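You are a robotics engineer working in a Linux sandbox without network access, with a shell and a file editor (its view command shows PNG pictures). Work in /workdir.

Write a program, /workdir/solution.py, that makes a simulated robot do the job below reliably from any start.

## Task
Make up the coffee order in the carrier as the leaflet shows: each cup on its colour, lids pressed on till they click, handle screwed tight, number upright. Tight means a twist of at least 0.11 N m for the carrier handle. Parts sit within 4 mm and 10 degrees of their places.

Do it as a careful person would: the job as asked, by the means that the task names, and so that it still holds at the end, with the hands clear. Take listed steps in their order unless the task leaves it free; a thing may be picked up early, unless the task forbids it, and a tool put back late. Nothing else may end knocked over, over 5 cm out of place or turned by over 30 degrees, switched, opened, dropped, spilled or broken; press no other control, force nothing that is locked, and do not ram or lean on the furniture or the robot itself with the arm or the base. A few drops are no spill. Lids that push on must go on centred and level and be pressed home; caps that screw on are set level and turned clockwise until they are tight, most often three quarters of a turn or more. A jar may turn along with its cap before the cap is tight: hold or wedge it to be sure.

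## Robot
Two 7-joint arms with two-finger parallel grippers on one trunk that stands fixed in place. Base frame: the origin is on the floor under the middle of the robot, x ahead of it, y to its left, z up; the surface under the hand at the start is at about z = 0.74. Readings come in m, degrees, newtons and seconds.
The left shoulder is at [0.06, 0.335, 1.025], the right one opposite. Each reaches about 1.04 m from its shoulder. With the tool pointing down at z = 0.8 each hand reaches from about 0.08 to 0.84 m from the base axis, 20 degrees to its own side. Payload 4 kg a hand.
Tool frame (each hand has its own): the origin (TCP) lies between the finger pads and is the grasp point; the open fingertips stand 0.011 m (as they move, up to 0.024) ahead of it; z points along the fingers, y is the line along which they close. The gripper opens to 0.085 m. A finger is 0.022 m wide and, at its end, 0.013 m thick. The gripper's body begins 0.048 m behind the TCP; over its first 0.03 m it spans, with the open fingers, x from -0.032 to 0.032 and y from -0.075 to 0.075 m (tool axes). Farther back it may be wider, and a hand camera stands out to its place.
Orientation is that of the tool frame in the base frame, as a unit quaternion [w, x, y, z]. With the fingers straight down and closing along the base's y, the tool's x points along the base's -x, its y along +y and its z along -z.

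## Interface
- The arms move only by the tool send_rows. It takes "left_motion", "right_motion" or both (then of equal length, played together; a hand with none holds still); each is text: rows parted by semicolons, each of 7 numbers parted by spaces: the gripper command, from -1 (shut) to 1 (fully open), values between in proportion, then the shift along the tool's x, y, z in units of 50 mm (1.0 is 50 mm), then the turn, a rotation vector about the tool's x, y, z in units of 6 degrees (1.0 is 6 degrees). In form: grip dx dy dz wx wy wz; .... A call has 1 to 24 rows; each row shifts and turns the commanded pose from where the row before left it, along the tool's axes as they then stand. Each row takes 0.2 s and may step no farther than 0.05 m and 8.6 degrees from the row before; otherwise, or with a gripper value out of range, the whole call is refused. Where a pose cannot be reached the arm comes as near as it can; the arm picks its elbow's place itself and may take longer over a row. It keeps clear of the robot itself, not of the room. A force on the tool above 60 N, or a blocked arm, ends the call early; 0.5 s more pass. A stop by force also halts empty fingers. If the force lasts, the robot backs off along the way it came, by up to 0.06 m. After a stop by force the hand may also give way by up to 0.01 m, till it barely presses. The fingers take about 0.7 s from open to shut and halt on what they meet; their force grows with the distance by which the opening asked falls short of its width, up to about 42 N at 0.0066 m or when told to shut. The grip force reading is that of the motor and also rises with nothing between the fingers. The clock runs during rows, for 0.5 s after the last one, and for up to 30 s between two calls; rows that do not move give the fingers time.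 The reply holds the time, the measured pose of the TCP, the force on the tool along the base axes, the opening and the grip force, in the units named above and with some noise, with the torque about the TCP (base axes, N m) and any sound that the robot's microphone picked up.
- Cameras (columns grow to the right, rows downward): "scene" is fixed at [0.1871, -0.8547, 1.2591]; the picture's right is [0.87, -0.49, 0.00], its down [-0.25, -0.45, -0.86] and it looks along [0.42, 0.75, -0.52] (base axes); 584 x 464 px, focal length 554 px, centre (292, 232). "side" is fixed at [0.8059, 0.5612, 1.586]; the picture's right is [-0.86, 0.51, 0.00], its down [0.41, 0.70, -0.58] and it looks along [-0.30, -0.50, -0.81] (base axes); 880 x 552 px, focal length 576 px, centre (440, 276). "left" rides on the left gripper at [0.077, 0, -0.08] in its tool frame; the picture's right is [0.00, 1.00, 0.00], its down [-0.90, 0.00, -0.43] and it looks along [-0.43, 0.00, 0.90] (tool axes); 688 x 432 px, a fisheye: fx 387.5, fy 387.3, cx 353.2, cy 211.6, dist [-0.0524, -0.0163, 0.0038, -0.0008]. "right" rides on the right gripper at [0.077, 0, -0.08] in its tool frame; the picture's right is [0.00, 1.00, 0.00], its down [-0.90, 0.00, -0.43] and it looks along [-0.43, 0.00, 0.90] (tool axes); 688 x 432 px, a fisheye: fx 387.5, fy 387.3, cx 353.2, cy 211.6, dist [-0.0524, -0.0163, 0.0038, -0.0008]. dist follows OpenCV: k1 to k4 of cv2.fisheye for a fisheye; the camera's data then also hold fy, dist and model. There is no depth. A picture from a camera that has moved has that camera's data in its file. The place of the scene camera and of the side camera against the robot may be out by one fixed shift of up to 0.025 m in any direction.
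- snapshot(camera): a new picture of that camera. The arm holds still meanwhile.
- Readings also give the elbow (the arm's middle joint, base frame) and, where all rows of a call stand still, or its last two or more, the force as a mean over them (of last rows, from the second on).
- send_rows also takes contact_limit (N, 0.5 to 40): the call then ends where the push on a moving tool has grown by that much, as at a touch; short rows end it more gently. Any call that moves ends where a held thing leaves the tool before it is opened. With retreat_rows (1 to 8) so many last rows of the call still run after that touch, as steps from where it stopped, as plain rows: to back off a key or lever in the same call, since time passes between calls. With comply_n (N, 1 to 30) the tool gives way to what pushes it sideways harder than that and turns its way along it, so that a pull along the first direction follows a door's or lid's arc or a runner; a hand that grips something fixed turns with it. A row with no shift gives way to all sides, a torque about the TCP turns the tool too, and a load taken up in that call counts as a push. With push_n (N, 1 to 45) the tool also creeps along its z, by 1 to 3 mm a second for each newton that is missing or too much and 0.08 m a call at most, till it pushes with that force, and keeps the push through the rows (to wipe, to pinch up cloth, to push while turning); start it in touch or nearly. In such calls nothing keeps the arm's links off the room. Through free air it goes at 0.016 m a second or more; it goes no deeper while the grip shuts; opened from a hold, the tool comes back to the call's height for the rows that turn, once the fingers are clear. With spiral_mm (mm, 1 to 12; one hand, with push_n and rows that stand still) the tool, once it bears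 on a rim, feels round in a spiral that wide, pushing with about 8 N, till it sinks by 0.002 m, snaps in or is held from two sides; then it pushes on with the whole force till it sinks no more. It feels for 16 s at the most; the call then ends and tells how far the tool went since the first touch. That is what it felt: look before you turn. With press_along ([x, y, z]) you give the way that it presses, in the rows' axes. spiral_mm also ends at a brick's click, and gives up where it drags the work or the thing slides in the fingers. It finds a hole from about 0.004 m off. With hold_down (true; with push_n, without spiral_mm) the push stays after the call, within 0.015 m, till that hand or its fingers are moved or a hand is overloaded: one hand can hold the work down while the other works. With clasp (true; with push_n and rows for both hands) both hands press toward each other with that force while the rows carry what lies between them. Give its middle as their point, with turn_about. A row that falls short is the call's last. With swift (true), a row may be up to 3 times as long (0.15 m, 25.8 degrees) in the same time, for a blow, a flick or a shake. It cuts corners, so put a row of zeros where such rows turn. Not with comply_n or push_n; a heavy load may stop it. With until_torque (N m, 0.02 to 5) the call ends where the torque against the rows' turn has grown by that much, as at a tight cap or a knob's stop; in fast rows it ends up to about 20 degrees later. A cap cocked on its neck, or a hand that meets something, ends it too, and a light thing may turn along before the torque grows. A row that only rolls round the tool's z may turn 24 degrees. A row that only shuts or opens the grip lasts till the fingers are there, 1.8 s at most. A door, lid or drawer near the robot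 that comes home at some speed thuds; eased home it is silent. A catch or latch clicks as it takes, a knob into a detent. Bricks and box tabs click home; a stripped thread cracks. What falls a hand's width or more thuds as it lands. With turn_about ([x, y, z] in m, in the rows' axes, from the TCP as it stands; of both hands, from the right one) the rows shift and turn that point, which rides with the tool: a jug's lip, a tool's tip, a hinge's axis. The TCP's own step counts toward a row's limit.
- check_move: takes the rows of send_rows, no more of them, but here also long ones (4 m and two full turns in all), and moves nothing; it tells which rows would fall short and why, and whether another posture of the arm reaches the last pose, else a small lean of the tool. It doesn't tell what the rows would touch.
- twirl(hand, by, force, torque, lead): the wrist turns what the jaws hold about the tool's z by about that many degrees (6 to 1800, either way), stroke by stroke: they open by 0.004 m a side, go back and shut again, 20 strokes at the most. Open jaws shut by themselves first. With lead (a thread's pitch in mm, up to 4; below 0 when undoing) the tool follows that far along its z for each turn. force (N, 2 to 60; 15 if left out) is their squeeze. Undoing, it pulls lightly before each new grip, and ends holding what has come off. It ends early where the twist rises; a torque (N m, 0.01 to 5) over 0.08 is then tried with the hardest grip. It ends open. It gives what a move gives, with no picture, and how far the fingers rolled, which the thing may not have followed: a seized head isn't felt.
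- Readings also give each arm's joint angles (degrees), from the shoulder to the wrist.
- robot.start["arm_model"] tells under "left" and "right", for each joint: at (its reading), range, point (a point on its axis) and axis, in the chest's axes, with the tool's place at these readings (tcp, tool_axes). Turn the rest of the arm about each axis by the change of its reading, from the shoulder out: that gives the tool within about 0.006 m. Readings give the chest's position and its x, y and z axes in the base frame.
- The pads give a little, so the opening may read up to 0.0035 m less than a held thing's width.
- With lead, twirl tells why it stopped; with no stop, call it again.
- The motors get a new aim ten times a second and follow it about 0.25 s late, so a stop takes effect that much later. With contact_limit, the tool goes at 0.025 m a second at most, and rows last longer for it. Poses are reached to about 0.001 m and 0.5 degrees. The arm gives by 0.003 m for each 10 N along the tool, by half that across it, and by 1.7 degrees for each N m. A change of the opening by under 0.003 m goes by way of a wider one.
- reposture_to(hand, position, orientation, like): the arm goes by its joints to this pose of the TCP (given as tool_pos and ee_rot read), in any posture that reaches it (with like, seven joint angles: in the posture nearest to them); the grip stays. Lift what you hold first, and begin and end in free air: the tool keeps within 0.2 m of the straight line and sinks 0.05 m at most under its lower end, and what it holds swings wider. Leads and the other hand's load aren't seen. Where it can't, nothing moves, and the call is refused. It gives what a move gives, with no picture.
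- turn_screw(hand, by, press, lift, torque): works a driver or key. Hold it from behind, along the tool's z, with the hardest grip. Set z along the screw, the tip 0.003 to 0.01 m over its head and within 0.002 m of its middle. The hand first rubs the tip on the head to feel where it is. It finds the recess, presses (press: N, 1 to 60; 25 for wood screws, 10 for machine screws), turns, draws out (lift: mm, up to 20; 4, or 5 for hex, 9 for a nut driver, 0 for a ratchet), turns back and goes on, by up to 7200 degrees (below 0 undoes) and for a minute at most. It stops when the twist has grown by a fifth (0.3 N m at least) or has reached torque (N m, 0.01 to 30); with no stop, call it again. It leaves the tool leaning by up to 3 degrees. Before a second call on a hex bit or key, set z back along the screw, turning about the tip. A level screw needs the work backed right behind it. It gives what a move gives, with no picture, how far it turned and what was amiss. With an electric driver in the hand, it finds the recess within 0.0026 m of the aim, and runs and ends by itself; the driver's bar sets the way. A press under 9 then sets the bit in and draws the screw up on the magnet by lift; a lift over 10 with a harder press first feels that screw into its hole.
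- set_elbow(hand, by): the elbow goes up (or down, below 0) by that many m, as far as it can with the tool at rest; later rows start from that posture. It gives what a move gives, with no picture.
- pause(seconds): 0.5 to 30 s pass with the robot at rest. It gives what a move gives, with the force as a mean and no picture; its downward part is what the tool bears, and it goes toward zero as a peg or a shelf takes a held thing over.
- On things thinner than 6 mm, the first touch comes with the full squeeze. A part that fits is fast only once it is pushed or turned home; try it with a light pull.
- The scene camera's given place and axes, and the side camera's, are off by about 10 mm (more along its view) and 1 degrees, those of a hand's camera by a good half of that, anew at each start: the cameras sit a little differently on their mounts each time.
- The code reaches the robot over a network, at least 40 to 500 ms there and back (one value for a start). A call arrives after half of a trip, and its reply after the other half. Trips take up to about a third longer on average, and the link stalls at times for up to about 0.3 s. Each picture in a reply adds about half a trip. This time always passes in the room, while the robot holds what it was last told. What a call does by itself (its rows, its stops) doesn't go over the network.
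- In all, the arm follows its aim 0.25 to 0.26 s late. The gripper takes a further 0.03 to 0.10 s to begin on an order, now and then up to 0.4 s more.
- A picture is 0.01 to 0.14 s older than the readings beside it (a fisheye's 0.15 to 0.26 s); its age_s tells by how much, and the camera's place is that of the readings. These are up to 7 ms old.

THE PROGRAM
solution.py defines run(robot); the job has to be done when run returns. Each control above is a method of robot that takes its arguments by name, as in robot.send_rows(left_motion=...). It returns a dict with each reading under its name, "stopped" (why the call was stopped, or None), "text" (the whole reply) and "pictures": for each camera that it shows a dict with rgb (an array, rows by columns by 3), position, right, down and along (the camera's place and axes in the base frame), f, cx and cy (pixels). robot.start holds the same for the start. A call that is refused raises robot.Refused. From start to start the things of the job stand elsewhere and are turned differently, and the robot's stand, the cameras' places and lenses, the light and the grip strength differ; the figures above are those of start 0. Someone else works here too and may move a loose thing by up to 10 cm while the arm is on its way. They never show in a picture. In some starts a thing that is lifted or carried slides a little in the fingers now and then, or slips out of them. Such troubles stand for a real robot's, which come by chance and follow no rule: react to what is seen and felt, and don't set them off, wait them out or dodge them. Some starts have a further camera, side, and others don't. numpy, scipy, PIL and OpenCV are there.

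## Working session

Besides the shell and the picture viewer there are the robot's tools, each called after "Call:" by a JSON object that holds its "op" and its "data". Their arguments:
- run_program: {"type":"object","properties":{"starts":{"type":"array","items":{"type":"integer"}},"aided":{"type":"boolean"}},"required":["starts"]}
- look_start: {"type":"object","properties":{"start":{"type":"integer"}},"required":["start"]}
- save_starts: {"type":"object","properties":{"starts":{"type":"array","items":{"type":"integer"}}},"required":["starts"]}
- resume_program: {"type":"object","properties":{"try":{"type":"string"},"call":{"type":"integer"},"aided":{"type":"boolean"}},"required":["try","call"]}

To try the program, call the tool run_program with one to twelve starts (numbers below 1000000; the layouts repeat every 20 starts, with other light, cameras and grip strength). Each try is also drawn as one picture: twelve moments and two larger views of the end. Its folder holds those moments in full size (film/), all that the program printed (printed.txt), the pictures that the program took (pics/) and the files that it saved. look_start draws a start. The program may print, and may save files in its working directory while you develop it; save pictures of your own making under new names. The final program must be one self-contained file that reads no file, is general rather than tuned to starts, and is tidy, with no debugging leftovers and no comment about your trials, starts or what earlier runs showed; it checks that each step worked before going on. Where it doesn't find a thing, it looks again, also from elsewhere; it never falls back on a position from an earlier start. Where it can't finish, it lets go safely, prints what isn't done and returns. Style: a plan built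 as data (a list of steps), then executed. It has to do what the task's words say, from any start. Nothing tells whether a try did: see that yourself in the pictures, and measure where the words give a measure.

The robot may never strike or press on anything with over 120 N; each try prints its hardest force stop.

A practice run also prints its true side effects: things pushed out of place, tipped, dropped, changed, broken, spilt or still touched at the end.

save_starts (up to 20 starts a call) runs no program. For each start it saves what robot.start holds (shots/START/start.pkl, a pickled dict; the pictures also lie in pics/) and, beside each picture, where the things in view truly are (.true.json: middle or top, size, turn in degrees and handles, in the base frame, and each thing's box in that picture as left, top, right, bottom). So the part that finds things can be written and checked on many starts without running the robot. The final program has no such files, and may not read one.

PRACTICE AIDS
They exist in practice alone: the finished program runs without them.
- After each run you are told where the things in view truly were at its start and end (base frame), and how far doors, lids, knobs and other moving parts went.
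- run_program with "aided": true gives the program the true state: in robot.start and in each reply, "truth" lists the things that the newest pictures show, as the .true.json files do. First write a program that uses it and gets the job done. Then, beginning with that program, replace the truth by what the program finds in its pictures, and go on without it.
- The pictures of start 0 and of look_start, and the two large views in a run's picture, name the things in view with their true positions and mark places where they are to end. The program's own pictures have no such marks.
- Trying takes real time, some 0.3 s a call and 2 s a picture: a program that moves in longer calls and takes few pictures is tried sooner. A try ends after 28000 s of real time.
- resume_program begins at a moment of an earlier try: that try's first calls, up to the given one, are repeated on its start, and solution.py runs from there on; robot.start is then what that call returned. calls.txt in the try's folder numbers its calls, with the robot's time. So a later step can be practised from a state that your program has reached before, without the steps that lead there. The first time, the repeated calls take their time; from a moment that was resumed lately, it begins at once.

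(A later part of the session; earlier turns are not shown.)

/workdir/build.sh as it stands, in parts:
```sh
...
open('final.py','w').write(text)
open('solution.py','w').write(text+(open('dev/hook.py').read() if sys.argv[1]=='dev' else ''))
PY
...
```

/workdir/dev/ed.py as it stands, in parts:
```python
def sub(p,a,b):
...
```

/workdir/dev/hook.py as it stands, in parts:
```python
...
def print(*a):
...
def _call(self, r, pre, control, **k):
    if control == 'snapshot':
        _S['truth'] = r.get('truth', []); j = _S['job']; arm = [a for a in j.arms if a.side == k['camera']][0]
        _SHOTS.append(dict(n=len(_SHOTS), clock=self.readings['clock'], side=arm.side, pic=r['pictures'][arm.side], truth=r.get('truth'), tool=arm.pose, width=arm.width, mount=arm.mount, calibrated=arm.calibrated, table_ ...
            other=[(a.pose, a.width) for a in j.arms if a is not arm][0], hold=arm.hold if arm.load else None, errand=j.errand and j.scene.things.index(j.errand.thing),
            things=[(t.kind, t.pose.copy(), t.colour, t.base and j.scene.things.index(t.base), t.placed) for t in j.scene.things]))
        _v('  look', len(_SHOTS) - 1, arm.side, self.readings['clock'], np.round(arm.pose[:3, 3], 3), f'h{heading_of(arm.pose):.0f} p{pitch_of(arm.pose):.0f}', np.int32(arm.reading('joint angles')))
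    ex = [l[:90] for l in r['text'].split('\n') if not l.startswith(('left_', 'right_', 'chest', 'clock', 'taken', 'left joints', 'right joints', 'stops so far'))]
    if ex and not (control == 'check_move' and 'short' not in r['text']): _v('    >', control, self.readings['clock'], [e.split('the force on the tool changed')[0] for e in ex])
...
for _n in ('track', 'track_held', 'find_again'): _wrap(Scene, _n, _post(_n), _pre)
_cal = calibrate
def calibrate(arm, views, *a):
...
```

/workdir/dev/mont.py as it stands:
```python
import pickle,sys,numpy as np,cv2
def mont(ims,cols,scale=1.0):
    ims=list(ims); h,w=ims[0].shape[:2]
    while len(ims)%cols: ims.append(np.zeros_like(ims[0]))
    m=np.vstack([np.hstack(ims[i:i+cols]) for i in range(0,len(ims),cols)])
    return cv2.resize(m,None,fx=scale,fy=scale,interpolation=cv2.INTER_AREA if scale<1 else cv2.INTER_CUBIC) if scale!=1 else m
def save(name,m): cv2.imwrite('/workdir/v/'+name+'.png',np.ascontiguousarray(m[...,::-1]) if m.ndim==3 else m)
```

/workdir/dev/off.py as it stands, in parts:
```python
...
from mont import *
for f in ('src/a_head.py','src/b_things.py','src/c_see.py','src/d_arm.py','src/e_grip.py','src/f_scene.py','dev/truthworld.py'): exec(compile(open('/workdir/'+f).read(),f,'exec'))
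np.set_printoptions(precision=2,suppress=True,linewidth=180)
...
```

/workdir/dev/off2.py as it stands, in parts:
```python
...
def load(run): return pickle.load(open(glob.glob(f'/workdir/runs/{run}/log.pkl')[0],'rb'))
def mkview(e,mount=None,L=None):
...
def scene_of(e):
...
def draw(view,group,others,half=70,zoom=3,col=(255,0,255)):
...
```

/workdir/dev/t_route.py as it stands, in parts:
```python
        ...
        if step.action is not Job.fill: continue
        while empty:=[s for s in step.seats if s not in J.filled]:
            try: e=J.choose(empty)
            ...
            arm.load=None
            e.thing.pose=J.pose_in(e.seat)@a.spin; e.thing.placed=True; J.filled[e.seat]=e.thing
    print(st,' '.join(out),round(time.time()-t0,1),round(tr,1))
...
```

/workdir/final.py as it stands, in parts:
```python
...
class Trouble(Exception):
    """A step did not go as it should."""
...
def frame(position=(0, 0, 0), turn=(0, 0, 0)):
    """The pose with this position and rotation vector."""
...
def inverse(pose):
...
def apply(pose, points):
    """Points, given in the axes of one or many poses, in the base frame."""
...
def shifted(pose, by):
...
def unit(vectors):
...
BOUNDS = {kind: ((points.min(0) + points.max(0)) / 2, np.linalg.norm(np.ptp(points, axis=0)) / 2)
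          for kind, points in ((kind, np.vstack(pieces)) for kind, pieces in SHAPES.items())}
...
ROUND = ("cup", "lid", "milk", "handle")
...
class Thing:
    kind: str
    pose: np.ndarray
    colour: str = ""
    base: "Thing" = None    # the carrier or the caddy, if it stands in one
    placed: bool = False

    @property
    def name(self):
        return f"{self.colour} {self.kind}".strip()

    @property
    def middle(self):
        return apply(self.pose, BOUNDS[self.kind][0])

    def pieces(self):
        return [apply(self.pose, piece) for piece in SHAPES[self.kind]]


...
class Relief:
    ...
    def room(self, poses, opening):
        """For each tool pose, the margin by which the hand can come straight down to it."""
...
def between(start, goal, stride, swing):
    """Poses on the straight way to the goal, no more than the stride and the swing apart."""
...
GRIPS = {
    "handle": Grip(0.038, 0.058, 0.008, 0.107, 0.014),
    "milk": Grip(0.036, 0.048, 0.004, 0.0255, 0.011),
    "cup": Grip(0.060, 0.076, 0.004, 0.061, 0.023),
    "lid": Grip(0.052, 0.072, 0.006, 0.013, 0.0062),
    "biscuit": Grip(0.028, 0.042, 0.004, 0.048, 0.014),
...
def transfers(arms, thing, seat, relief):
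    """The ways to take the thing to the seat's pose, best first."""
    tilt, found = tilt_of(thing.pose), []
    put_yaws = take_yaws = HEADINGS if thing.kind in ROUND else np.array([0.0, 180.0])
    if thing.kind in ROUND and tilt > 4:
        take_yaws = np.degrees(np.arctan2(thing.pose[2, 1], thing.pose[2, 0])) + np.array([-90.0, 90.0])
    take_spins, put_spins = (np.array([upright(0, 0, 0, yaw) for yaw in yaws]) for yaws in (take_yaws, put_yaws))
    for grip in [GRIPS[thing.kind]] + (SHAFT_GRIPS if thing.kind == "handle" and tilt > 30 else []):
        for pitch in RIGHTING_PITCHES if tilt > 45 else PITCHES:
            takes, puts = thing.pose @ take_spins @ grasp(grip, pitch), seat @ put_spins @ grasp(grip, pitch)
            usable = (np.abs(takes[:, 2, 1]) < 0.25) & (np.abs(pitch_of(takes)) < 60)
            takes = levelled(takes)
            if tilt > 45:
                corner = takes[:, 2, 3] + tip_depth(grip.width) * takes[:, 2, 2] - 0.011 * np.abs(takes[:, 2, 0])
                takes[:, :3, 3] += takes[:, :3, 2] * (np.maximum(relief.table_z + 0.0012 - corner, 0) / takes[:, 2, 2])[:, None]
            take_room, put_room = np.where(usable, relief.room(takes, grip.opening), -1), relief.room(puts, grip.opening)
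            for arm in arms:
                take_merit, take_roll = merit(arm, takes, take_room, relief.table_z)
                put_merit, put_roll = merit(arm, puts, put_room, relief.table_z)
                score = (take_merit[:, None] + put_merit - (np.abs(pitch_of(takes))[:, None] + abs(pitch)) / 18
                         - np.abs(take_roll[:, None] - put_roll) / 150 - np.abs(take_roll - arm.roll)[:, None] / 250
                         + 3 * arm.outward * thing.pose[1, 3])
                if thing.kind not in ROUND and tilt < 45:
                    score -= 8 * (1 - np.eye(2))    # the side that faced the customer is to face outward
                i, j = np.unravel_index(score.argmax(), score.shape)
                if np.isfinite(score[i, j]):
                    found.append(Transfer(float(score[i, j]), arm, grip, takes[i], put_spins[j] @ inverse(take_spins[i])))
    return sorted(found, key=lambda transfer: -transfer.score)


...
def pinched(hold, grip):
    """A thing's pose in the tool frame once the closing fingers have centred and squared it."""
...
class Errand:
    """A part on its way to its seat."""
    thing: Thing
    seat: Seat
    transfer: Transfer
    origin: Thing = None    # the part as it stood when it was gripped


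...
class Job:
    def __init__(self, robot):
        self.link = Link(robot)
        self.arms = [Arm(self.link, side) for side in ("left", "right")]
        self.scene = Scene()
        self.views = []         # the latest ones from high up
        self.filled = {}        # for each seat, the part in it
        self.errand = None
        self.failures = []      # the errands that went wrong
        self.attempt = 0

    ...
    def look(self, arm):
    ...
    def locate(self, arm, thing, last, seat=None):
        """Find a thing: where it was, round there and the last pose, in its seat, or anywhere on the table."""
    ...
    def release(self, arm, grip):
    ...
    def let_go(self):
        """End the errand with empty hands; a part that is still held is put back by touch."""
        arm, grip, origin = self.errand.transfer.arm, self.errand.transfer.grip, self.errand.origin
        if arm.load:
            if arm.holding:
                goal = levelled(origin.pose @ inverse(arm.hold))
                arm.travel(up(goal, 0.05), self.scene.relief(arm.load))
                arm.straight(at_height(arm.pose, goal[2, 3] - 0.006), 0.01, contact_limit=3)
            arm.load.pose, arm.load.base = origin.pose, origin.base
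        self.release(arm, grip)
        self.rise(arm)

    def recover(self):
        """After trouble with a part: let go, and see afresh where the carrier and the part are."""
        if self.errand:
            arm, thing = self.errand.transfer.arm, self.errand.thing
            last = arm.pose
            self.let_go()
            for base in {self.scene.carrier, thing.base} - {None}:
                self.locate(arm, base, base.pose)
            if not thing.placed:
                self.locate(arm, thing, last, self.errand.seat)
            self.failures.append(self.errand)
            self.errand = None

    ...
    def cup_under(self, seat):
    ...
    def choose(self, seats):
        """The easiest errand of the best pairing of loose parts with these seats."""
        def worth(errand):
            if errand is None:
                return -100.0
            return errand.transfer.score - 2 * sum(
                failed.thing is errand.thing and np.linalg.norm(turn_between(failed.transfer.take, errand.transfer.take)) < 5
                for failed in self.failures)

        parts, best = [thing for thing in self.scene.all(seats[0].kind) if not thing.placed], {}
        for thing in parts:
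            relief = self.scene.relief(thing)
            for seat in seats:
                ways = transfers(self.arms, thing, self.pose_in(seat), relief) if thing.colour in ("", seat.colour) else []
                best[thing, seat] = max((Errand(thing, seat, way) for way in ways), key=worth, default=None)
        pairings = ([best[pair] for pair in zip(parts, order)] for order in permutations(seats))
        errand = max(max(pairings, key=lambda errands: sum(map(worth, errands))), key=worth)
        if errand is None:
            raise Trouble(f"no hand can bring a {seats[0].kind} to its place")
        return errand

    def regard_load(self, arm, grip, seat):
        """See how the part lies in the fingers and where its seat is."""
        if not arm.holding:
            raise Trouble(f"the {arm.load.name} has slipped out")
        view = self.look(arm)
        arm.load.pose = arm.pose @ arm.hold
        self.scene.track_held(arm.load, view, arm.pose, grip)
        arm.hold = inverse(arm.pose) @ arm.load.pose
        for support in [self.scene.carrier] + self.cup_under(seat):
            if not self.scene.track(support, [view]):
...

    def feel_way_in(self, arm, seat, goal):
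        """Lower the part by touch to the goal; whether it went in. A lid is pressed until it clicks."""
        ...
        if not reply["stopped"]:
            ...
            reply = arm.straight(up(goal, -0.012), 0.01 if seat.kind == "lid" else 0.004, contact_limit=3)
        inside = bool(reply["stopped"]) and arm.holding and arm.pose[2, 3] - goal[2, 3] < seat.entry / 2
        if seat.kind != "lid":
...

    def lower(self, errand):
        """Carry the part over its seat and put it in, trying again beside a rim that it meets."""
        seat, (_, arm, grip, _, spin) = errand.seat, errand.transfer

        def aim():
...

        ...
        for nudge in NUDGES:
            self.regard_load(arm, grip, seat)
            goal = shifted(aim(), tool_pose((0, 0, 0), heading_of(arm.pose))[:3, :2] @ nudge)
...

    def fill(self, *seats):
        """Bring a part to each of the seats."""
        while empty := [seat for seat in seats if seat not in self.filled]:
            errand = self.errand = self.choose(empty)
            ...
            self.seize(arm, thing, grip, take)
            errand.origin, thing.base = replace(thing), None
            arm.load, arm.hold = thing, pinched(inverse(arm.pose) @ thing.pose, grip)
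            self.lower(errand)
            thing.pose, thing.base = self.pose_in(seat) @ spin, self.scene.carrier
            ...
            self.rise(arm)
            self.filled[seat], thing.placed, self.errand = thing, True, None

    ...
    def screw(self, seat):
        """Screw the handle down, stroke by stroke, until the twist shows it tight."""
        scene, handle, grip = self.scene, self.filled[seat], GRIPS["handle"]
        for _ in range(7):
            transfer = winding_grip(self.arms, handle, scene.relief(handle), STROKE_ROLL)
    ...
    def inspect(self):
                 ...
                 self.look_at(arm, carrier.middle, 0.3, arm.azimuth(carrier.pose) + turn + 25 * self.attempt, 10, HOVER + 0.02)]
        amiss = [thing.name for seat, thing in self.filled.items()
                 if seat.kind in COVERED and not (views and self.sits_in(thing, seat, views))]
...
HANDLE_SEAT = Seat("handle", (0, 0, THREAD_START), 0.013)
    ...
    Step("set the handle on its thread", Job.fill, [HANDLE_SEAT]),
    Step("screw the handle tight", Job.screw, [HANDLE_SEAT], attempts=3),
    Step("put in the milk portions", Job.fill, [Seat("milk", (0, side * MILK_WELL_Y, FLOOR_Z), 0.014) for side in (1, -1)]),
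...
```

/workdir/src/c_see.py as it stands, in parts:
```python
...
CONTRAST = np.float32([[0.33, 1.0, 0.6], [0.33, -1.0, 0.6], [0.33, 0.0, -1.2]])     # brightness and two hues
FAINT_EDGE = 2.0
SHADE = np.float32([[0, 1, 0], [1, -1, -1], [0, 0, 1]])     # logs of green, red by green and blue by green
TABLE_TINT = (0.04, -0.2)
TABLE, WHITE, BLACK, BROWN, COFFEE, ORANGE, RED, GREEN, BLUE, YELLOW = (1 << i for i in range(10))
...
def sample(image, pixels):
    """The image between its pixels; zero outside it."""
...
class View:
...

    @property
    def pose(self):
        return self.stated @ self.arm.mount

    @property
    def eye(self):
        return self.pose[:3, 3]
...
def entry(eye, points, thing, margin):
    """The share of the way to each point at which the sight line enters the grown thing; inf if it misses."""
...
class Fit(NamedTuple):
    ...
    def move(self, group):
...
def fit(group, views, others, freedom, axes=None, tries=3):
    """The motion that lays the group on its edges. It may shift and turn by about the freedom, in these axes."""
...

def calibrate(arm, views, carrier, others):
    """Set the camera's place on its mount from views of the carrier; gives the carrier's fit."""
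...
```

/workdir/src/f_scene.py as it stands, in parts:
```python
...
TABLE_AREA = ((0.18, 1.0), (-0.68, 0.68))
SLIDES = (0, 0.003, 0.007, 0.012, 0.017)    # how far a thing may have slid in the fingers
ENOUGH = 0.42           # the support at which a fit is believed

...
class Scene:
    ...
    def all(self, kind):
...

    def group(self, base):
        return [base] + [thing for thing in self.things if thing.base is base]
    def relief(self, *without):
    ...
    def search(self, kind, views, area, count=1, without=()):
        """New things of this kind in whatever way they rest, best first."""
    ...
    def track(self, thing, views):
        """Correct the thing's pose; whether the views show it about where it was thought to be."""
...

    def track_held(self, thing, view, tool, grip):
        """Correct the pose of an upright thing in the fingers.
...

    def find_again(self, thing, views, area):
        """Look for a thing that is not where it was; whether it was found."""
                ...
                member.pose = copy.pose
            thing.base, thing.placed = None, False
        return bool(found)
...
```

View /workdir/v/show.png

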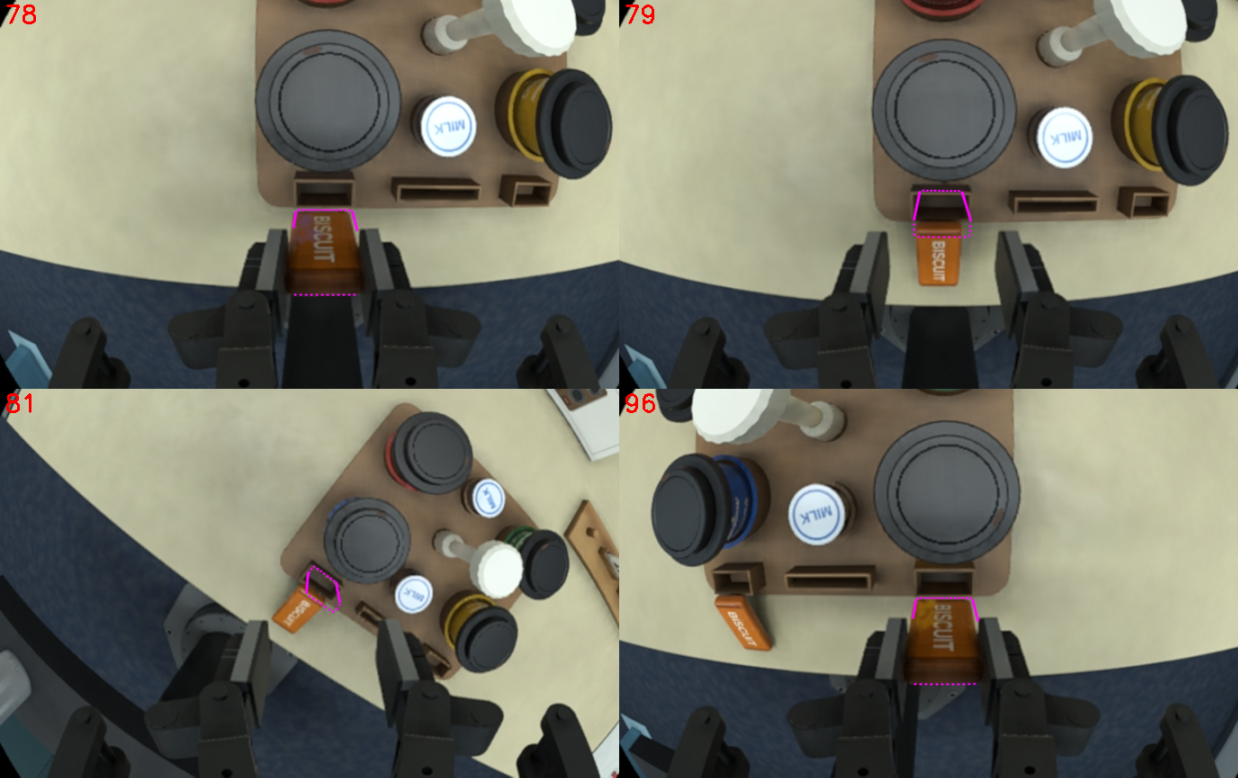

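```bash
cd /workdir; cat > dev/t11.py <<'E'
exec(open('/workdir/dev/off2.py').read())
ims=[]
for run,n in (('015_start101',78),('015_start101',96),('012_start0',74)):
    L=load(run); e=L[n]; v=mkview(e); S=scene_of(e); th=S.things[e['errand']]; th.pose=e['tool']@e['hold']
    ims.append(draw(v,[th],S.things,half=70,zoom=3.2))
    S.track_held(th,v,e['tool'],GRIPS['biscuit']); ims.append(draw(v,[th],S.things,half=70,zoom=3.2))
save('t11',mont(ims[::2]+ims[1::2],3,1))
E
python dev/t11.py; grep -h track_held runs/01[45]*/verbose.txt | awk '{print $2,$3,$0}' | sed 's/track_held.*None//' | sort | grep -v "^lid\|cup" | cut -c1-150
```

```text
biscuit None       [0.44, 0.45, 0.34, 0.55, 0.26] by [ -2.3   0.4 -10.7] err [ -1.9   0.4 -11. ] tilt 4.4/2 yaw -0.6
biscuit None       [0.53, 0.53, 0.57, 0.56, 0.57] by [-0.4  0.1  0. ] err [-0.1  0.2  0.2] tilt 1.3/1 yaw 0.3
biscuit None       [0.54, 0.52, 0.41, 0.43, 0.43] by [ 0.1 -0.8  2.2] err [0.5 0.4 0.7] tilt 2.1/1 yaw 0.3
biscuit None       [0.65, 0.58, 0.55, 0.3, 0.3] by [ 0.2 -0.8  1.9] err [ 0.7 -0.4  0.8] tilt 2.1/1 yaw 0.3
biscuit None       [0.75, 0.8, 0.57, 0.62, 0.62] by [-0.1  0.2  0.9] err [ 0.5 -0.2  1. ] tilt 0.7/1 yaw -0.0
biscuit None       [0.76, 0.76, 0.77, 0.6, 0.61] by [-0.1  0.1  0. ] err [ 1.6 -0.4 -0.4] tilt 0.7/2 yaw -0.0
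biscuit None       [0.78, 0.79, 0.77, 0.61, 0.6] by [-0.5  0.5  0. ] err [ 0.4 -0.1 -0.1] tilt 0.7/1 yaw 0.0
biscuit None       [0.79, 0.79, 0.62, 0.48, 0.48] by [-0.6 -0.9  0. ] err [-0.6 -0.8 -0.8] tilt 0.7/1 yaw 0.2
biscuit None       [0.81, 0.79, 0.79, 0.7, 0.7] by [-0.4  0.  -0. ] err [ 0.8  0.4 -0.5] tilt 0.5/2 yaw -0.3
biscuit None       [0.83, 0.83, 0.59, 0.59, 0.62] by [-0.9 -1.   0. ] err [-1.3 -0.5 -0.7] tilt 1.3/0 yaw 0.1
handle None       [0.53, 0.72, 0.72, 0.2, 0.11] by [ 0.3  0.6 -0.7] err [-1.   1.5 -0. ] tilt 0.5/1
handle None       [0.6, 0.61, 0.58, 0.35, 0.25] by [ 0.4 -0.1  0. ] err [ 0.9 -0.8 -0.5] tilt 0.7/1
handle None       [0.64, 0.79, 0.79, 0.46, 0.26] by [ 0.7  0.1 -1.9] err [ 1.4 -0.  -0.2] tilt 0.5/0
handle None       [0.72, 0.71, 0.69, 0.41, 0.33] by [ 0.4  0.3 -0. ] err [ 0.3  1.2 -0. ] tilt 0.3/1
handle None       [0.75, 0.74, 0.74, 0.35, 0.21] by [0.6 0.3 0. ] err [ 0.9  0.5 -0.8] tilt 0.5/1
handle None       [0.81, 0.76, 0.77, 0.33, 0.27] by [1.1 0.5 0. ] err [1.3 0.6 0.7] tilt 0.5/0
milk None       [0.83, 0.84, 0.83, 0.42, 0.42] by [-0.6 -0.3  0. ] err [-2.   0.9 -0.4] tilt 1.1/0
milk None       [0.86, 0.84, 0.84, 0.41, 0.19] by [ 0.6  0.2 -0. ] err [ 0.6  0.9 -0.7] tilt 0.5/1
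milk None       [0.87, 0.75, 0.52, 0.33, 0.18] by [ 1.3 -0.2 -0. ] err [ 0.8  0.4 -0.6] tilt 0.3/0
milk None       [0.88, 0.82, 0.83, 0.43, 0.4] by [1.2 0.2 0. ] err [ 1.7  0.4 -1.4] tilt 0.9/0
milk None       [0.88, 0.87, 0.87, 0.37, 0.11] by [-0.2  0.3  0. ] err [-0.8  0.1  0.5] tilt 0.1/0
milk None       [0.88, 0.89, 0.89, 0.45, 0.12] by [0.5 0.2 0. ] err [1.1 0.9 0.5] tilt 0.4/0
milk None       [0.89, 0.85, 0.86, 0.37, 0.34] by [0.8 0.4 0. ] err [-0.   1.5  0.1] tilt 0.6/1
milk None       [0.89, 0.87, 0.87, 0.4, 0.26] by [-0.7  0.1  0. ] err [-0.1  0.1  0.2] tilt 0.7/1
milk None       [0.89, 0.87, 0.87, 0.41, 0.34] by [ 0.8  0.1 -0. ] err [ 0.5  0.5 -0.2] tilt 0.4/0
milk None       [0.9, 0.87, 0.87, 0.35, 0.14] by [-0.3 -0.6  0. ] err [ 0.9  0.5 -1.1] tilt 0.1/0
tag None       [0.74, 0.73, 0.72, 0.64, 0.49] by [ 1.  -0.4  0. ] err [ 2.6 -0.8 -0.5] tilt 2.3/1 yaw 0.1
tag None       [0.84, 0.81, 0.48, 0.46, 0.41] by [ 0.4 -0.7  1.8] err [ 0.7 -0.2  0.5] tilt 1.4/0 yaw -0.5
tag None       [0.84, 0.85, 0.62, 0.46, 0.43] by [-0.9 -0.7  0. ] err [-0.3 -0.5 -0.4] tilt 0.0/0 yaw 0.6
tag None       [0.86, 0.87, 0.86, 0.5, 0.5] by [-0.2  0.2 -0. ] err [ 0.7  0.3 -0.3] tilt 0.2/1 yaw 0.2
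```

View /workdir/v/t11.png

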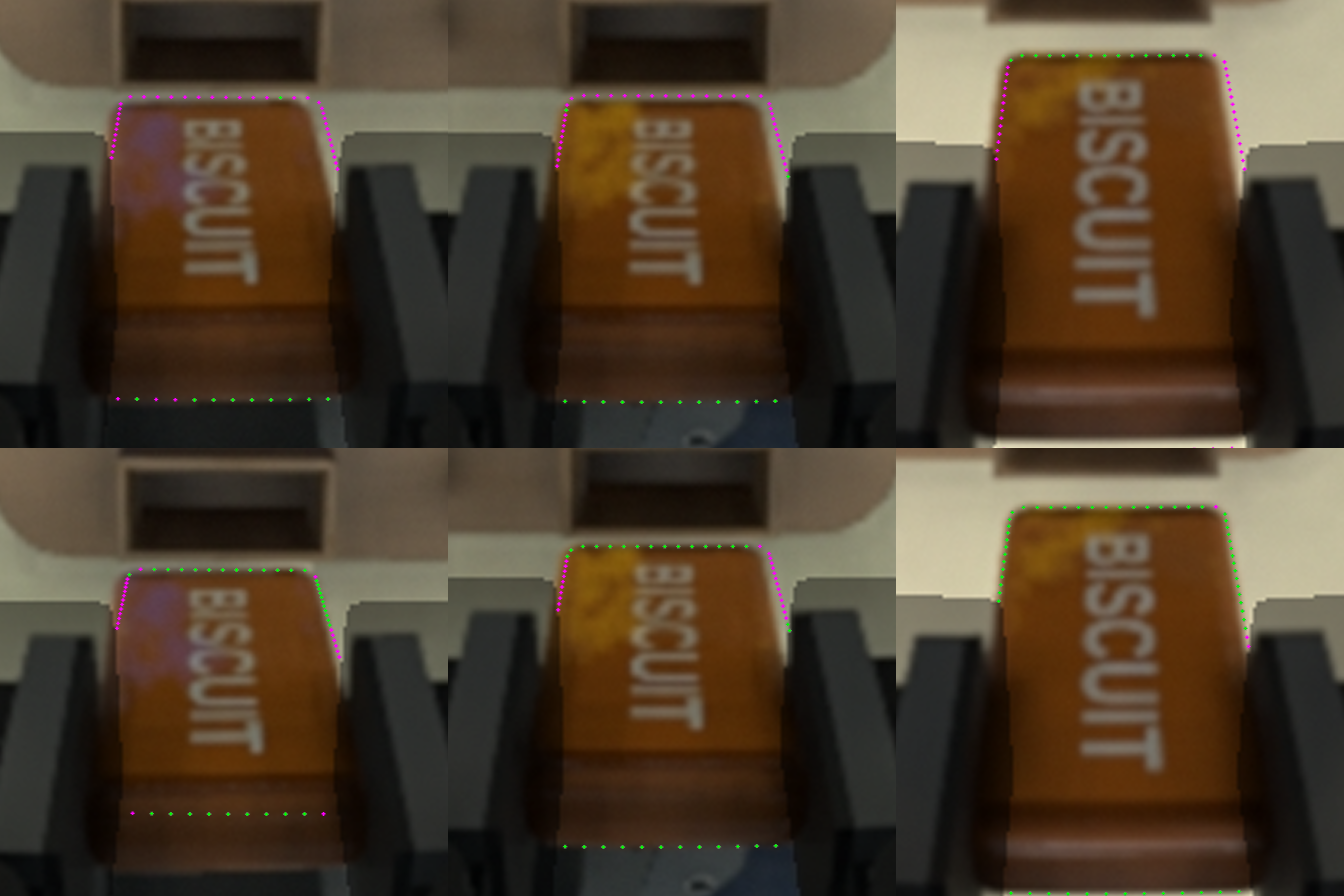

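```bash
cd /workdir; cat > /tmp/e6.py <<'E'
exec(open('/workdir/dev/ed.py').read())
sub('src/c_see.py','''def calibrate(''','''def slide_of(thing, gripped, view):
    """How far the thing has slid down in the fingers since the hand's view of it just gripped."""
    rays = thing.middle - view.eye + BOUNDS[thing.kind][1] * np.random.default_rng(0).uniform(-1, 1, (6000, 3))
    shares = entry(view.eye, view.eye + rays, thing, 0.001)
    points = (view.eye + shares[:, None] * rays)[np.isfinite(shares)]
    pixels = view.pixels(points - SLIDES[:, None, None] * thing.pose[:3, 2])
    weights = sample(gripped.clear, pixels[0]) * sample(view.clear, pixels)
    then, now = sample(gripped.grain, pixels[0]), sample(view.grain, pixels)
    agreement = (weights * (then * now).sum(-1)).sum(1) / (weights.sum(1) + 50)
    return SLIDES[agreement.argmax()]


def calibrate(''')
sub('src/c_see.py','FAINT_EDGE = 2.0\n','FAINT_EDGE = 2.0\nSLIDES = np.arange(0, 0.022, 0.0004)    # how far a thing may have slid in the fingers\n')
sub('src/f_scene.py',"SLIDES = (0, 0.003, 0.007, 0.012, 0.017)    # how far a thing may have slid in the fingers\n","")
between('src/f_scene.py','    def track_held','    def find_again','''    def track_held(self, thing, gripped, view, tool, grip):
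        """Correct the pose of an upright thing in the fingers; gripped is the hand's view from before the lift."""
        across, axis = tool[:3, 1], thing.pose[:3, 2]
        axes = frame(apply(thing.pose, (0, 0, grip.pinch)))
        axes[:3, :3] = np.transpose([unit(np.cross(across, axis)), unit(np.cross(axis, np.cross(across, axis))), axis])
        thing.pose = shifted(thing.pose, -slide_of(thing, gripped, view) * axis)
        result = fit([thing], [view], self.things, (0.001, 0.0005, 0, 0, 1.5, thing.kind not in ROUND), axes)
        if result.support > ENOUGH:
            result.move([thing])

''')
sub('src/b_things.py','    placed: bool = False\n','    seat: tuple = None      # its place in the carrier, once it is there\n')
sub('src/f_scene.py','thing.base, thing.placed = None, False','thing.base = thing.seat = None')
sub('src/f_scene.py','''    def group(self''','''    @property
    def filled(self):
        """For each seat, the part in it."""
        return {thing.seat: thing for thing in self.things if thing.seat}

    def group(self''')
sub('src/g_job.py','        self.filled = {}        # for each seat, the part in it\n','')
sub('src/g_job.py','''            if not thing.placed:
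                self.locate(arm, thing, last, self.errand.seat)
''','''            self.locate(arm, thing, last, self.errand.seat)
''')
sub('src/g_job.py','if not thing.placed], {}','if not thing.seat], {}')
sub('src/g_job.py','if seat not in self.filled]','if seat not in self.scene.filled]')
sub('src/g_job.py','self.filled[seat], thing.placed, self.errand = thing, True, None','thing.seat, self.errand = seat, None')
sub('src/g_job.py','''        scene, handle, grip = self.scene, self.filled[seat], GRIPS["handle"]
''','''        self.fill(seat)
        scene, handle, grip = self.scene, self.scene.filled[seat], GRIPS["handle"]
''')
sub('src/g_job.py','in self.filled.items()','in self.scene.filled.items()')
sub('src/g_job.py','[HANDLE_SEAT], attempts=3)','[HANDLE_SEAT], attempts=4)')
sub('src/g_job.py','''    origin: Thing = None    # the part as it stood when it was gripped
''','''    origin: Thing = None    # the part as it stood when it was gripped,
    hold: np.ndarray = None     # its pose in the tool frame then,
    view: View = None       # and the hand's view of it
''')
between('src/g_job.py','    def regard_load','    def feel_way_in','''    def regard_load(self, errand):
        """See how the part lies in the fingers and where its seat is."""
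        thing, (_, arm, grip, _, _) = errand.thing, errand.transfer
        if not arm.holding:
            raise Trouble(f"the {thing.name} has slipped out")
        view = self.look(arm)
        thing.pose = arm.pose @ errand.hold
        self.scene.track_held(thing, errand.view, view, arm.pose, grip)
        arm.hold = inverse(arm.pose) @ thing.pose
        for support in [self.scene.carrier] + self.cup_under(errand.seat):
            if not self.scene.track(support, [view]):
                raise Trouble(f"the {support.name} is not under the hand")

''')
sub('src/g_job.py','self.regard_load(arm, grip, seat)','self.regard_load(errand)')
sub('src/g_job.py','seat, (_, arm, grip, _, spin) = errand.seat, errand.transfer','seat, arm, spin = errand.seat, errand.transfer.arm, errand.transfer.spin')
sub('src/g_job.py','arm.pose[2, 3] - goal[2, 3] < seat.entry / 2','arm.pose[2, 3] - goal[2, 3] < min(seat.entry / 2, 0.006)')
sub('src/g_job.py','''            errand.origin, thing.base = replace(thing), None
            arm.load, arm.hold = thing, pinched(inverse(arm.pose) @ thing.pose, grip)
''','''            errand.origin, errand.view = replace(thing), self.look(arm)
            arm.hold = errand.hold = pinched(inverse(arm.pose) @ thing.pose, grip)
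            arm.load, thing.base = thing, None
''')
sub('src/g_job.py','''            self.release(arm, grip)
            if not self.sits_in''','''            self.release(arm, GRIPS[thing.kind])
            if not self.sits_in''')
sub('src/e_grip.py','''            take_room, put_room = np.where(usable, relief.room(takes, grip.opening), -1), relief.room(puts, grip.opening)
''','''            take_room = np.where(usable, relief.room(takes, grip.opening), -1)
            put_room = relief.room(puts, GRIPS[thing.kind].opening)
''')
sub('dev/hook.py',"t.placed) for t","t.seat and tuple(t.seat)) for t")
sub('dev/hook.py',"_cal = calibrate","""_slide = slide_of
def slide_of(*a):
    r = _slide(*a); _S['sup'].append(f'slide {r*1000:.1f}'); return r
_cal = calibrate""")
for f in ('t_plan','t_route'):
    s=open(f'/workdir/dev/{f}.py').read().replace('J.filled[e.seat]=e.thing','pass').replace('e.thing.placed=True','e.thing.seat=e.seat').replace('J.filled','J.scene.filled'); open(f'/workdir/dev/{f}.py','w').write(s)
E
python /tmp/e6.py; ./build.sh dev; grep -n "placed\|\.filled" final.py; grep -h "track_held" runs/01[245]*/verbose.txt | grep "cup\|lid" | sed 's/.*track_held//; s/\[[0-9., ]*\] by//' | awk '{ if ($0 !~ /0\. ?\] err|0\.\] err/) print }' | cut -c1-120 | head -20
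```

```text
1627 solution.py
1431:        while empty := [seat for seat in seats if seat not in self.scene.filled]:
1484:        scene, handle, grip = self.scene, self.scene.filled[seat], GRIPS["handle"]
1511:        amiss = [thing.name for seat, thing in self.scene.filled.items()
 lid None  [-0.3 -0.9 -1. ] err [-0.1 -1.6 -0.2] tilt 0.6/0
 lid None  [ 1.   1.  -0.3] err [1.7 0.3 0.4] tilt 1.0/0
 lid None  [ 1.1 -0.4 -1.3] err [ 0.8  1.  -0. ] tilt 1.9/0
 lid None  [ 0.4  0.7 -1.5] err [ 0.1  1.4 -1.2] tilt 0.4/0
 lid None  [-0.   0.8 -2. ] err [-0.1  1.5 -2.3] tilt 1.6/0
 lid None  [-0.3  0.4 -2.3] err [-0.8  0.5 -1.9] tilt 0.3/0
```

Call:
{"op": "run_program", "data": {"starts": [102,101,103,105], "aided": true}}

```text
start 102: the program ran to its end; ended at 919 s after 518 calls; force stops 0; side effects: none; picture: runs/016_start102/film.png
truly, at the start (base frame, m): cup carrier middle [0.576, 0.034, 0.754], turned -81.0 degrees; red espresso cup middle [0.383, 0.04, 0.771], turned 92.0 degrees; green espresso cup middle [0.584, 0.333, 0.771], turned 12.0 degrees; blue espresso cup middle [0.394, 0.136, 0.771], turned 62.0 degrees; yellow espresso cup middle [0.438, 0.305, 0.771], turned 35.0 degrees; milk portion middle [0.664, 0.223, 0.753], turned -48.0 degrees; wrapped biscuit middle [0.65, -0.381, 0.786], turned -98.0 degrees; milk portion middle [0.407, 0.397, 0.753], turned 76.0 degrees; wrapped biscuit middle [0.639, -0.442, 0.784], turned -97.0 degrees; number tag middle [0.656, -0.305, 0.784], turned -97.0 degrees; espresso lid middle [0.46, -0.162, 0.748], turned -52.0 degrees; espresso lid middle [0.399, -0.435, 0.748], turned 62.0 degrees; espresso lid middle [0.511, -0.506, 0.748], turned 156.0 degrees; espresso lid middle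 [0.518, -0.383, 0.748], turned 71.0 degrees; carrier handle middle [0.602, -0.361, 0.77], turned 50.0 degrees; wooden caddy middle [0.65, -0.348, 0.755], turned -97.0 degrees
truly, at the end (base frame, m): cup carrier middle [0.58, 0.04, 0.754], turned -81.0 degrees; red espresso cup middle [0.625, 0.123, 0.776], turned 152.0 degrees; green espresso cup middle [0.65, -0.024, 0.776], turned 25.0 degrees; blue espresso cup middle [0.54, 0.108, 0.776], turned 112.0 degrees; yellow espresso cup middle [0.563, -0.037, 0.776], turned 4.0 degrees; milk portion middle [0.537, 0.034, 0.758], turned -79.0 degrees; wrapped biscuit middle [0.484, 0.1, 0.775], turned -81.0 degrees; milk portion middle [0.651, 0.052, 0.758], turned 26.0 degrees; wrapped biscuit middle [0.507, -0.045, 0.775], turned -81.0 degrees; number tag middle [0.495, 0.027, 0.775], turned -80.0 degrees; espresso lid middle [0.563, -0.037, 0.81], turned 8.0 degrees; espresso lid middle [0.625, 0.123, 0.81], turned 0.0 degrees; espresso lid middle [0.54, 0.108, 0.81], turned -95.0 degrees; espresso lid middle [0.65, -0.024, 0.81], turned 60.0 degrees; carrier handle middle [0.594, 0.043, 0.809], turned -22.0 degrees; hazelnut syrup bottle middle [0.5, 0.8, 0.812], turned -90.0 degrees
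put each cup on its colour: the green cup does not go into its place
press the lids on: the fingers did not close on the lid
The order is made up.

start 101: the program ran to its end; ended at 987 s after 438 calls; force stops 0; side effects: none; picture: runs/016_start101/film.png
truly, at the start (base frame, m): cup carrier middle [0.599, -0.07, 0.754], turned -90.0 degrees; red espresso cup middle [0.774, -0.061, 0.771], turned 60.0 degrees; green espresso cup middle [0.53, 0.102, 0.771], turned 179.0 degrees; blue espresso cup middle [0.607, 0.251, 0.771], turned 130.0 degrees; yellow espresso cup middle [0.824, 0.334, 0.771], turned -82.0 degrees; milk portion middle [0.727, 0.106, 0.753], turned -20.0 degrees; wrapped biscuit middle [0.758, -0.347, 0.784], turned -90.0 degrees; milk portion middle [0.798, 0.06, 0.753], turned 103.0 degrees; wrapped biscuit middle [0.758, -0.412, 0.784], turned -90.0 degrees; number tag middle [0.758, -0.275, 0.784], turned -90.0 degrees; espresso lid middle [0.467, -0.246, 0.748], turned 108.0 degrees; espresso lid middle [0.669, -0.434, 0.748], turned -17.0 degrees; espresso lid middle [0.593, -0.323, 0.748], turned -84.0 degrees; espresso lid middle [0.484, -0.358, 0.748], turned 28.0 degrees; carrier handle middle [0.648, -0.237, 0.797], turned -111.0 degrees; wooden caddy middle [0.758, -0.317, 0.755], turned -90.0 degrees
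truly, at the end (base frame, m): cup carrier middle [0.602, -0.066, 0.754], turned -90.0 degrees; red espresso cup middle [0.661, 0.007, 0.776], turned 71.0 degrees; green espresso cup middle [0.661, -0.139, 0.776], turned 160.0 degrees; blue espresso cup middle [0.573, 0.008, 0.776], turned 140.0 degrees; yellow espresso cup middle [0.572, -0.14, 0.776], turned -63.0 degrees; milk portion middle [0.675, -0.067, 0.758], turned 61.0 degrees; wrapped biscuit middle [0.517, -0.139, 0.775], turned -90.0 degrees; milk portion middle [0.559, -0.067, 0.758], turned 103.0 degrees; wrapped biscuit middle [0.516, 0.008, 0.775], turned -90.0 degrees; number tag middle [0.516, -0.066, 0.775], turned -90.0 degrees; espresso lid middle [0.661, -0.139, 0.81], turned 159.0 degrees; espresso lid middle [0.661, 0.007, 0.81], turned 23.0 degrees; espresso lid middle [0.572, -0.14, 0.81], turned -23.0 degrees; espresso lid middle [0.573, 0.008, 0.81], turned 108.0 degrees; carrier handle middle [0.617, -0.066, 0.809], turned -83.0 degrees; hazelnut syrup bottle middle [0.6, 0.8, 0.812], turned -90.0 degrees
The order is made up.

start 103: the program ran to its end; ended at 932 s after 532 calls; force stops 0; side effects: none; picture: runs/016_start103/film.png
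truly, at the start (base frame, m): cup carrier middle [0.549, -0.12, 0.754], turned -90.0 degrees; red espresso cup middle [0.518, 0.312, 0.771], turned -68.0 degrees; green espresso cup middle [0.613, 0.318, 0.771], turned -15.0 degrees; blue espresso cup middle [0.662, 0.13, 0.771], turned 87.0 degrees; yellow espresso cup middle [0.751, -0.192, 0.771], turned -109.0 degrees; milk portion middle [0.784, 0.241, 0.753], turned 3.0 degrees; wrapped biscuit middle [0.672, -0.414, 0.784], turned -91.0 degrees; milk portion middle [0.514, 0.055, 0.753], turned 106.0 degrees; wrapped biscuit middle [0.671, -0.479, 0.784], turned -91.0 degrees; number tag middle [0.673, -0.342, 0.784], turned -91.0 degrees; espresso lid middle [0.423, -0.3, 0.748], turned -56.0 degrees; espresso lid middle [0.513, -0.454, 0.748], turned 94.0 degrees; espresso lid middle [0.828, -0.416, 0.748], turned 40.0 degrees; espresso lid middle [0.549, -0.575, 0.748], turned -169.0 degrees; carrier handle middle [0.525, -0.367, 0.797], turned -41.0 degrees; wooden caddy middle [0.673, -0.384, 0.755], turned -91.0 degrees
truly, at the end (base frame, m): cup carrier middle [0.554, -0.118, 0.754], turned -90.0 degrees; red espresso cup middle [0.613, -0.045, 0.776], turned -59.0 degrees; green espresso cup middle [0.612, -0.192, 0.776], turned -36.0 degrees; blue espresso cup middle [0.526, -0.044, 0.776], turned 65.0 degrees; yellow espresso cup middle [0.524, -0.192, 0.776], turned -149.0 degrees; milk portion middle [0.511, -0.118, 0.758], turned -37.0 degrees; wrapped biscuit middle [0.469, -0.193, 0.775], turned -90.0 degrees; milk portion middle [0.628, -0.118, 0.758], turned 86.0 degrees; wrapped biscuit middle [0.469, -0.043, 0.775], turned -90.0 degrees; number tag middle [0.468, -0.117, 0.775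], turned -91.0 degrees; espresso lid middle [0.612, -0.192, 0.81], turned -16.0 degrees; espresso lid middle [0.524, -0.192, 0.81], turned 173.0 degrees; espresso lid middle [0.526, -0.044, 0.81], turned 67.0 degrees; espresso lid middle [0.613, -0.045, 0.81], turned -80.0 degrees; carrier handle middle [0.569, -0.118, 0.809], turned -4.0 degrees; hazelnut syrup bottle middle [0.55, 0.75, 0.812], turned -90.0 degrees
press the lids on: the blue cup is not under the hand
press the lids on: the blue cup is not under the hand
press the lids on: the blue cup is not under the hand
The order is made up.

start 105: the program ran to its end; ended at 926 s after 453 calls; force stops 0; side effects: none; picture: runs/016_start105/film.png
truly, at the start (base frame, m): cup carrier middle [0.549, -0.02, 0.754], turned -90.0 degrees; red espresso cup middle [0.561, 0.186, 0.771], turned -44.0 degrees; green espresso cup middle [0.583, 0.45, 0.771], turned 122.0 degrees; blue espresso cup middle [0.705, 0.394, 0.771], turned -61.0 degrees; yellow espresso cup middle [0.594, 0.287, 0.771], turned -125.0 degrees; milk portion middle [0.647, 0.142, 0.753], turned -46.0 degrees; wrapped biscuit middle [0.708, -0.234, 0.784], turned -102.0 degrees; milk portion middle [0.706, 0.227, 0.753], turned -138.0 degrees; wrapped biscuit middle [0.694, -0.297, 0.784], turned -102.0 degrees; number tag middle [0.723, -0.163, 0.784], turned -102.0 degrees; espresso lid middle [0.467, -0.215, 0.748], turned 80.0 degrees; espresso lid middle [0.479, -0.325, 0.748], turned -163.0 degrees; espresso lid middle [0.595, -0.234, 0.748], turned 162.0 degrees; espresso lid middle [0.62, -0.404, 0.748], turned -23.0 degrees; carrier handle middle [0.733, 0.056, 0.797], turned 36.0 degrees; wooden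 caddy middle [0.714, -0.205, 0.755], turned -102.0 degrees
truly, at the end (base frame, m): cup carrier middle [0.551, -0.022, 0.754], turned -90.0 degrees; red espresso cup middle [0.609, 0.051, 0.776], turned -15.0 degrees; green espresso cup middle [0.61, -0.095, 0.776], turned 103.0 degrees; blue espresso cup middle [0.521, 0.052, 0.776], turned -132.0 degrees; yellow espresso cup middle [0.521, -0.096, 0.776], turned -125.0 degrees; milk portion middle [0.624, -0.023, 0.758], turned -136.0 degrees; wrapped biscuit middle [0.466, 0.052, 0.775], turned -90.0 degrees; milk portion middle [0.507, -0.023, 0.758], turned 162.0 degrees; wrapped biscuit middle [0.465, -0.096, 0.775], turned -90.0 degrees; number tag middle [0.465, -0.021, 0.775], turned -90.0 degrees; espresso lid middle [0.61, -0.095, 0.81], turned 130.0 degrees; espresso lid middle [0.521, -0.096, 0.81], turned -93.0 degrees; espresso lid middle [0.609, 0.051, 0.81], turned -138.0 degrees; espresso lid middle [0.521, 0.052, 0.81], turned 57.0 degrees; carrier handle middle [0.566, -0.022, 0.809], turned 26.0 degrees
The order is made up.
```

```bash
cd /workdir; cat > dev/rep.py <<'E'
import re,sys,glob
for f in sorted(glob.glob(f'/workdir/runs/{sys.argv[1]}*/verbose.txt')):
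    print('==',f.split('/')[-2]); look=''; seen=set()
    for l in open(f):
        l=l.rstrip()
        if l.startswith('  look'): look=l.split()[1]
        m=re.search(r'err \[([^\]]*)\]',l); big=m and max(abs(float(x)) for x in m.group(1).split())>3
        s=re.search(r'slide ([\d.]+)',l); lo=re.search(r'lowered \[([^\]]*)\]',l)
        sup=re.search(r'track .* True \[([\d.]+)\]',l)
        if l.startswith('!!') or ' False ' in l or (big and 'leaflet' not in l) or (s and float(s.group(1))>0.9) or (lo and max(abs(float(x)) for x in lo.group(1).split())>2.5) or 'thud' in l or 'repost' in l or (sup and float(sup.group(1))<0.5):
            print(look,re.sub(r'\s+',' ',l)[:135])
E
python dev/rep.py 016
```

```text
== 016_start101
101 !! 986.4 The order is made up.
== 016_start102
47  track_held green cup None ['slide 8.0', 0.43] by [-1.1 0.1 -8. ] err [ 3.3 -1.6 8.2] tilt 1.4/1
48  track_held green cup None ['slide 6.4', 0.39] by [ 0.1 -0.1 -6.4] err [ 2.1 -1.1 10.2] tilt 1.3/5
49  track_held green cup None ['slide 4.8', 0.44] by [ 0.3 0.2 -4.8] err [ 1.4 -0.3 11.5] tilt 0.6/6
50  track_held green cup None ['slide 7.2', 0.5] by [ 0.6 0.4 -7.2] err [ 3.2 -1. 8.2] tilt 0.9/3
51  track_held green cup None ['slide 5.2', 0.44] by [-0.8 0.7 -5.2] err [ 0.9 -0.9 10.7] tilt 2.1/6
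52  track_held green cup None ['slide 6.0', 0.41] by [ 0.2 -0.1 -6. ] err [ 1.7 -1. 9.3] tilt 1.7/6
53  track_held green cup None ['slide 2.8', 0.44] by [-0.1 -0.3 -2.8] err [-0.7 -0.4 12.6] tilt 0.2/10
53 !! 471.9 put each cup on its colour: the green cup does not go into its place
55  track green cup True [0.46] by [ 0.9 -0.3 0. ] err [-2.6 0.7 -1.4] tilt 0.0/0
87 !! 696.0 press the lids on: the fingers did not close on the lid
89  track lid False [0.0] by [0. 0. 0.] err [-46.1 90. -1.2] tilt 0.0/0
117 !! 919.3 The order is made up.
== 016_start103
81  track_held lid None ['slide 2.8', 0.82] by [ 0.2 -0.2 -2.8] err [ 0.6 -0.2 -0.5] tilt 0.2/0
81  track blue cup True [0.5] by [ 5.7 -0.2 0. ] err [ 7.1 -0.6 0.1] tilt 0.0/0
82  track_held lid None ['slide 4.8', 0.52] by [-0.9 -0.1 -4.8] err [ 0.2 -0.1 -4.1] tilt 0.6/10
82  track blue cup True [0.51] by [ 0.6 -1. 0. ] err [ 6.8 -2.1 0.1] tilt 0.0/0
83  track_held lid None ['slide 4.8', 0.57] by [-1. -0.1 -4.8] err [ 0.8 -0.7 -4.1] tilt 0.8/8
83  track blue cup True [0.54] by [ 0.5 -0.6 0. ] err [ 6.4 -2.5 0.1] tilt 0.0/0
84  track_held lid None ['slide 4.4', 0.49] by [-1.2 0. -4.4] err [ 0.5 -0.1 -3.6] tilt 0.6/10
84  track blue cup False [0.42] by [0. 0. 0.] err [ 6.9 -2.4 0.1] tilt 0.0/0
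84 !! 639.2 press the lids on: the blue cup is not under the hand
90  track blue cup False [0.0] by [0. 0. 0.] err [ 6.6 -2.3 0.1] tilt 0.0/0
90 !! 682.4 press the lids on: the blue cup is not under the hand
96  track blue cup False [0.0] by [0. 0. 0.] err [ 6.6 -2.1 0.1] tilt 0.0/0
96 !! 728.8 press the lids on: the blue cup is not under the hand
112  track_held biscuit None ['slide 2.0', 0.78] by [ 0.1 -0.4 -2. ] err [ 0.8 -0.7 0. ] tilt 1.3/1 yaw 0.0
117  track_held tag None ['slide 6.0', 0.88] by [ 0.4 -0.6 -6. ] err [ 1.3 -0.1 0.7] tilt 0.4/1 yaw 0.0
121 !! 932.0 The order is made up.
== 016_start105
91  track_held biscuit None ['slide 2.4', 0.82] by [-0.8 0.6 -2.4] err [-1.4 0.2 -0.1] tilt 0.5/1 yaw -0.3
100 !! 925.7 The order is made up.
```

```bash
cd /workdir; cat > dev/t12.py <<'E'
exec(open('/workdir/dev/off2.py').read())
ims=[]
for run,n in (('016_start102',46),('016_start102',47),('016_start103',81),('016_start103',90)):
    L=load(run); e=L[n]; v=mkview(e); S=scene_of(e); th=S.things[e['errand']]
    if e['hold'] is not None: th.pose=e['tool']@e['hold']
    if th.kind=='lid':
        cup=[c for c in S.all('cup') if c.colour=='blue'][0]
        ims.append(draw(v,[cup],S.things,half=130,zoom=2.2))
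    else: ims.append(draw(v,[th],S.things,half=130,zoom=2.2))
save('t12',mont(ims,2,1))
E
python dev/t12.py; grep -A12 "look 96 " runs/016_start103/verbose.txt | cut -c1-150; grep -A9 "look 102 " runs/016_start103/verbose.txt | cut -c1-150
```

```text
  look 96 right 728.8 [ 0.525 -0.043  0.875] h-21 p27 [ 67  39  35  98   4  35 -65]
     track_held lid None ['slide 0.0', 0.9] by [ 0.3 -0.1  0. ] err [1.5 0.2 0.7] tilt 0.7/0
     track carrier True [0.75] by [-0.4 -0.3  0. ] err [ 0.7 -0.6  0.9] tilt 0.0/0 yaw -0.7
     track blue cup False [0.0] by [0. 0. 0.] err [ 6.6 -2.1  0.1] tilt 0.0/0
!! 728.8 press the lids on: the blue cup is not under the hand
    > send_rows 741.8 ['stopped in row 6 (right hand): ']
  look 97 right 748.9 [ 0.589 -0.11   0.947] h23 p10 [21 33  0 80  0 56  0]
     track carrier True [0.75] by [0.7 0.2 0. ] err [ 1.3 -0.3  0.9] tilt 0.0/0 yaw -0.7
  look 98 right 753.5 [ 0.684 -0.228  1.157] h10 p20 [10 31  3 47 -2 81  1]
     track lid True [0.79] by [1.  2.3 0. ] err [-0.3  0.4  0.4] tilt 0.0/0
lid -> blue (-0.074, -0.044, 0.062) right p-27 score 3.1 753.5
  look 99 right 759.2 [ 0.829 -0.405  0.91 ] h130 p-27 [  1  61  -4  35  27  68 119]
     track lid True [0.88] by [2.3 0.6 0. ] err [2.  0.9 0.4] tilt 0.0/0
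  look 102 right 775.3 [ 0.526 -0.042  0.875] h159 p-27 [43 36 -2 97 39 42 85]
     track_held lid None ['slide 0.0', 0.82] by [-0.6  0.8  0. ] err [ 0.6  0.5 -0.1] tilt 0.5/1
     track carrier True [0.77] by [-0.9  0.6  0. ] err [0.4 0.2 0.9] tilt 0.0/0 yaw -0.7
     track blue cup True [0.82] by [-5.6  1.9  0. ] err [0.8 0.6 0.1] tilt 0.0/0
    > send_rows 782.5 ['heard: snap', 'stopped in row 3 (right hand): ']
    lowered [-0.3 -0.   0.6] 782.5
  look 103 right 784.9 [ 0.519 -0.042  0.869] h160 p-27 [44 35 -1 99 41 41 82]
     track carrier True [0.76] by [-0.1 -0.1  0. ] err [0.3 0.1 0.9] tilt 0.0/0 yaw -0.8
     track lid True [0.81] by [ 0.1 -0.2  0. ] err [0.7 0.3 0.4] tilt 0.0/0
biscuit ->  (-0.074, -0.101, 0.005) right p0 score 3.7 788.5
```

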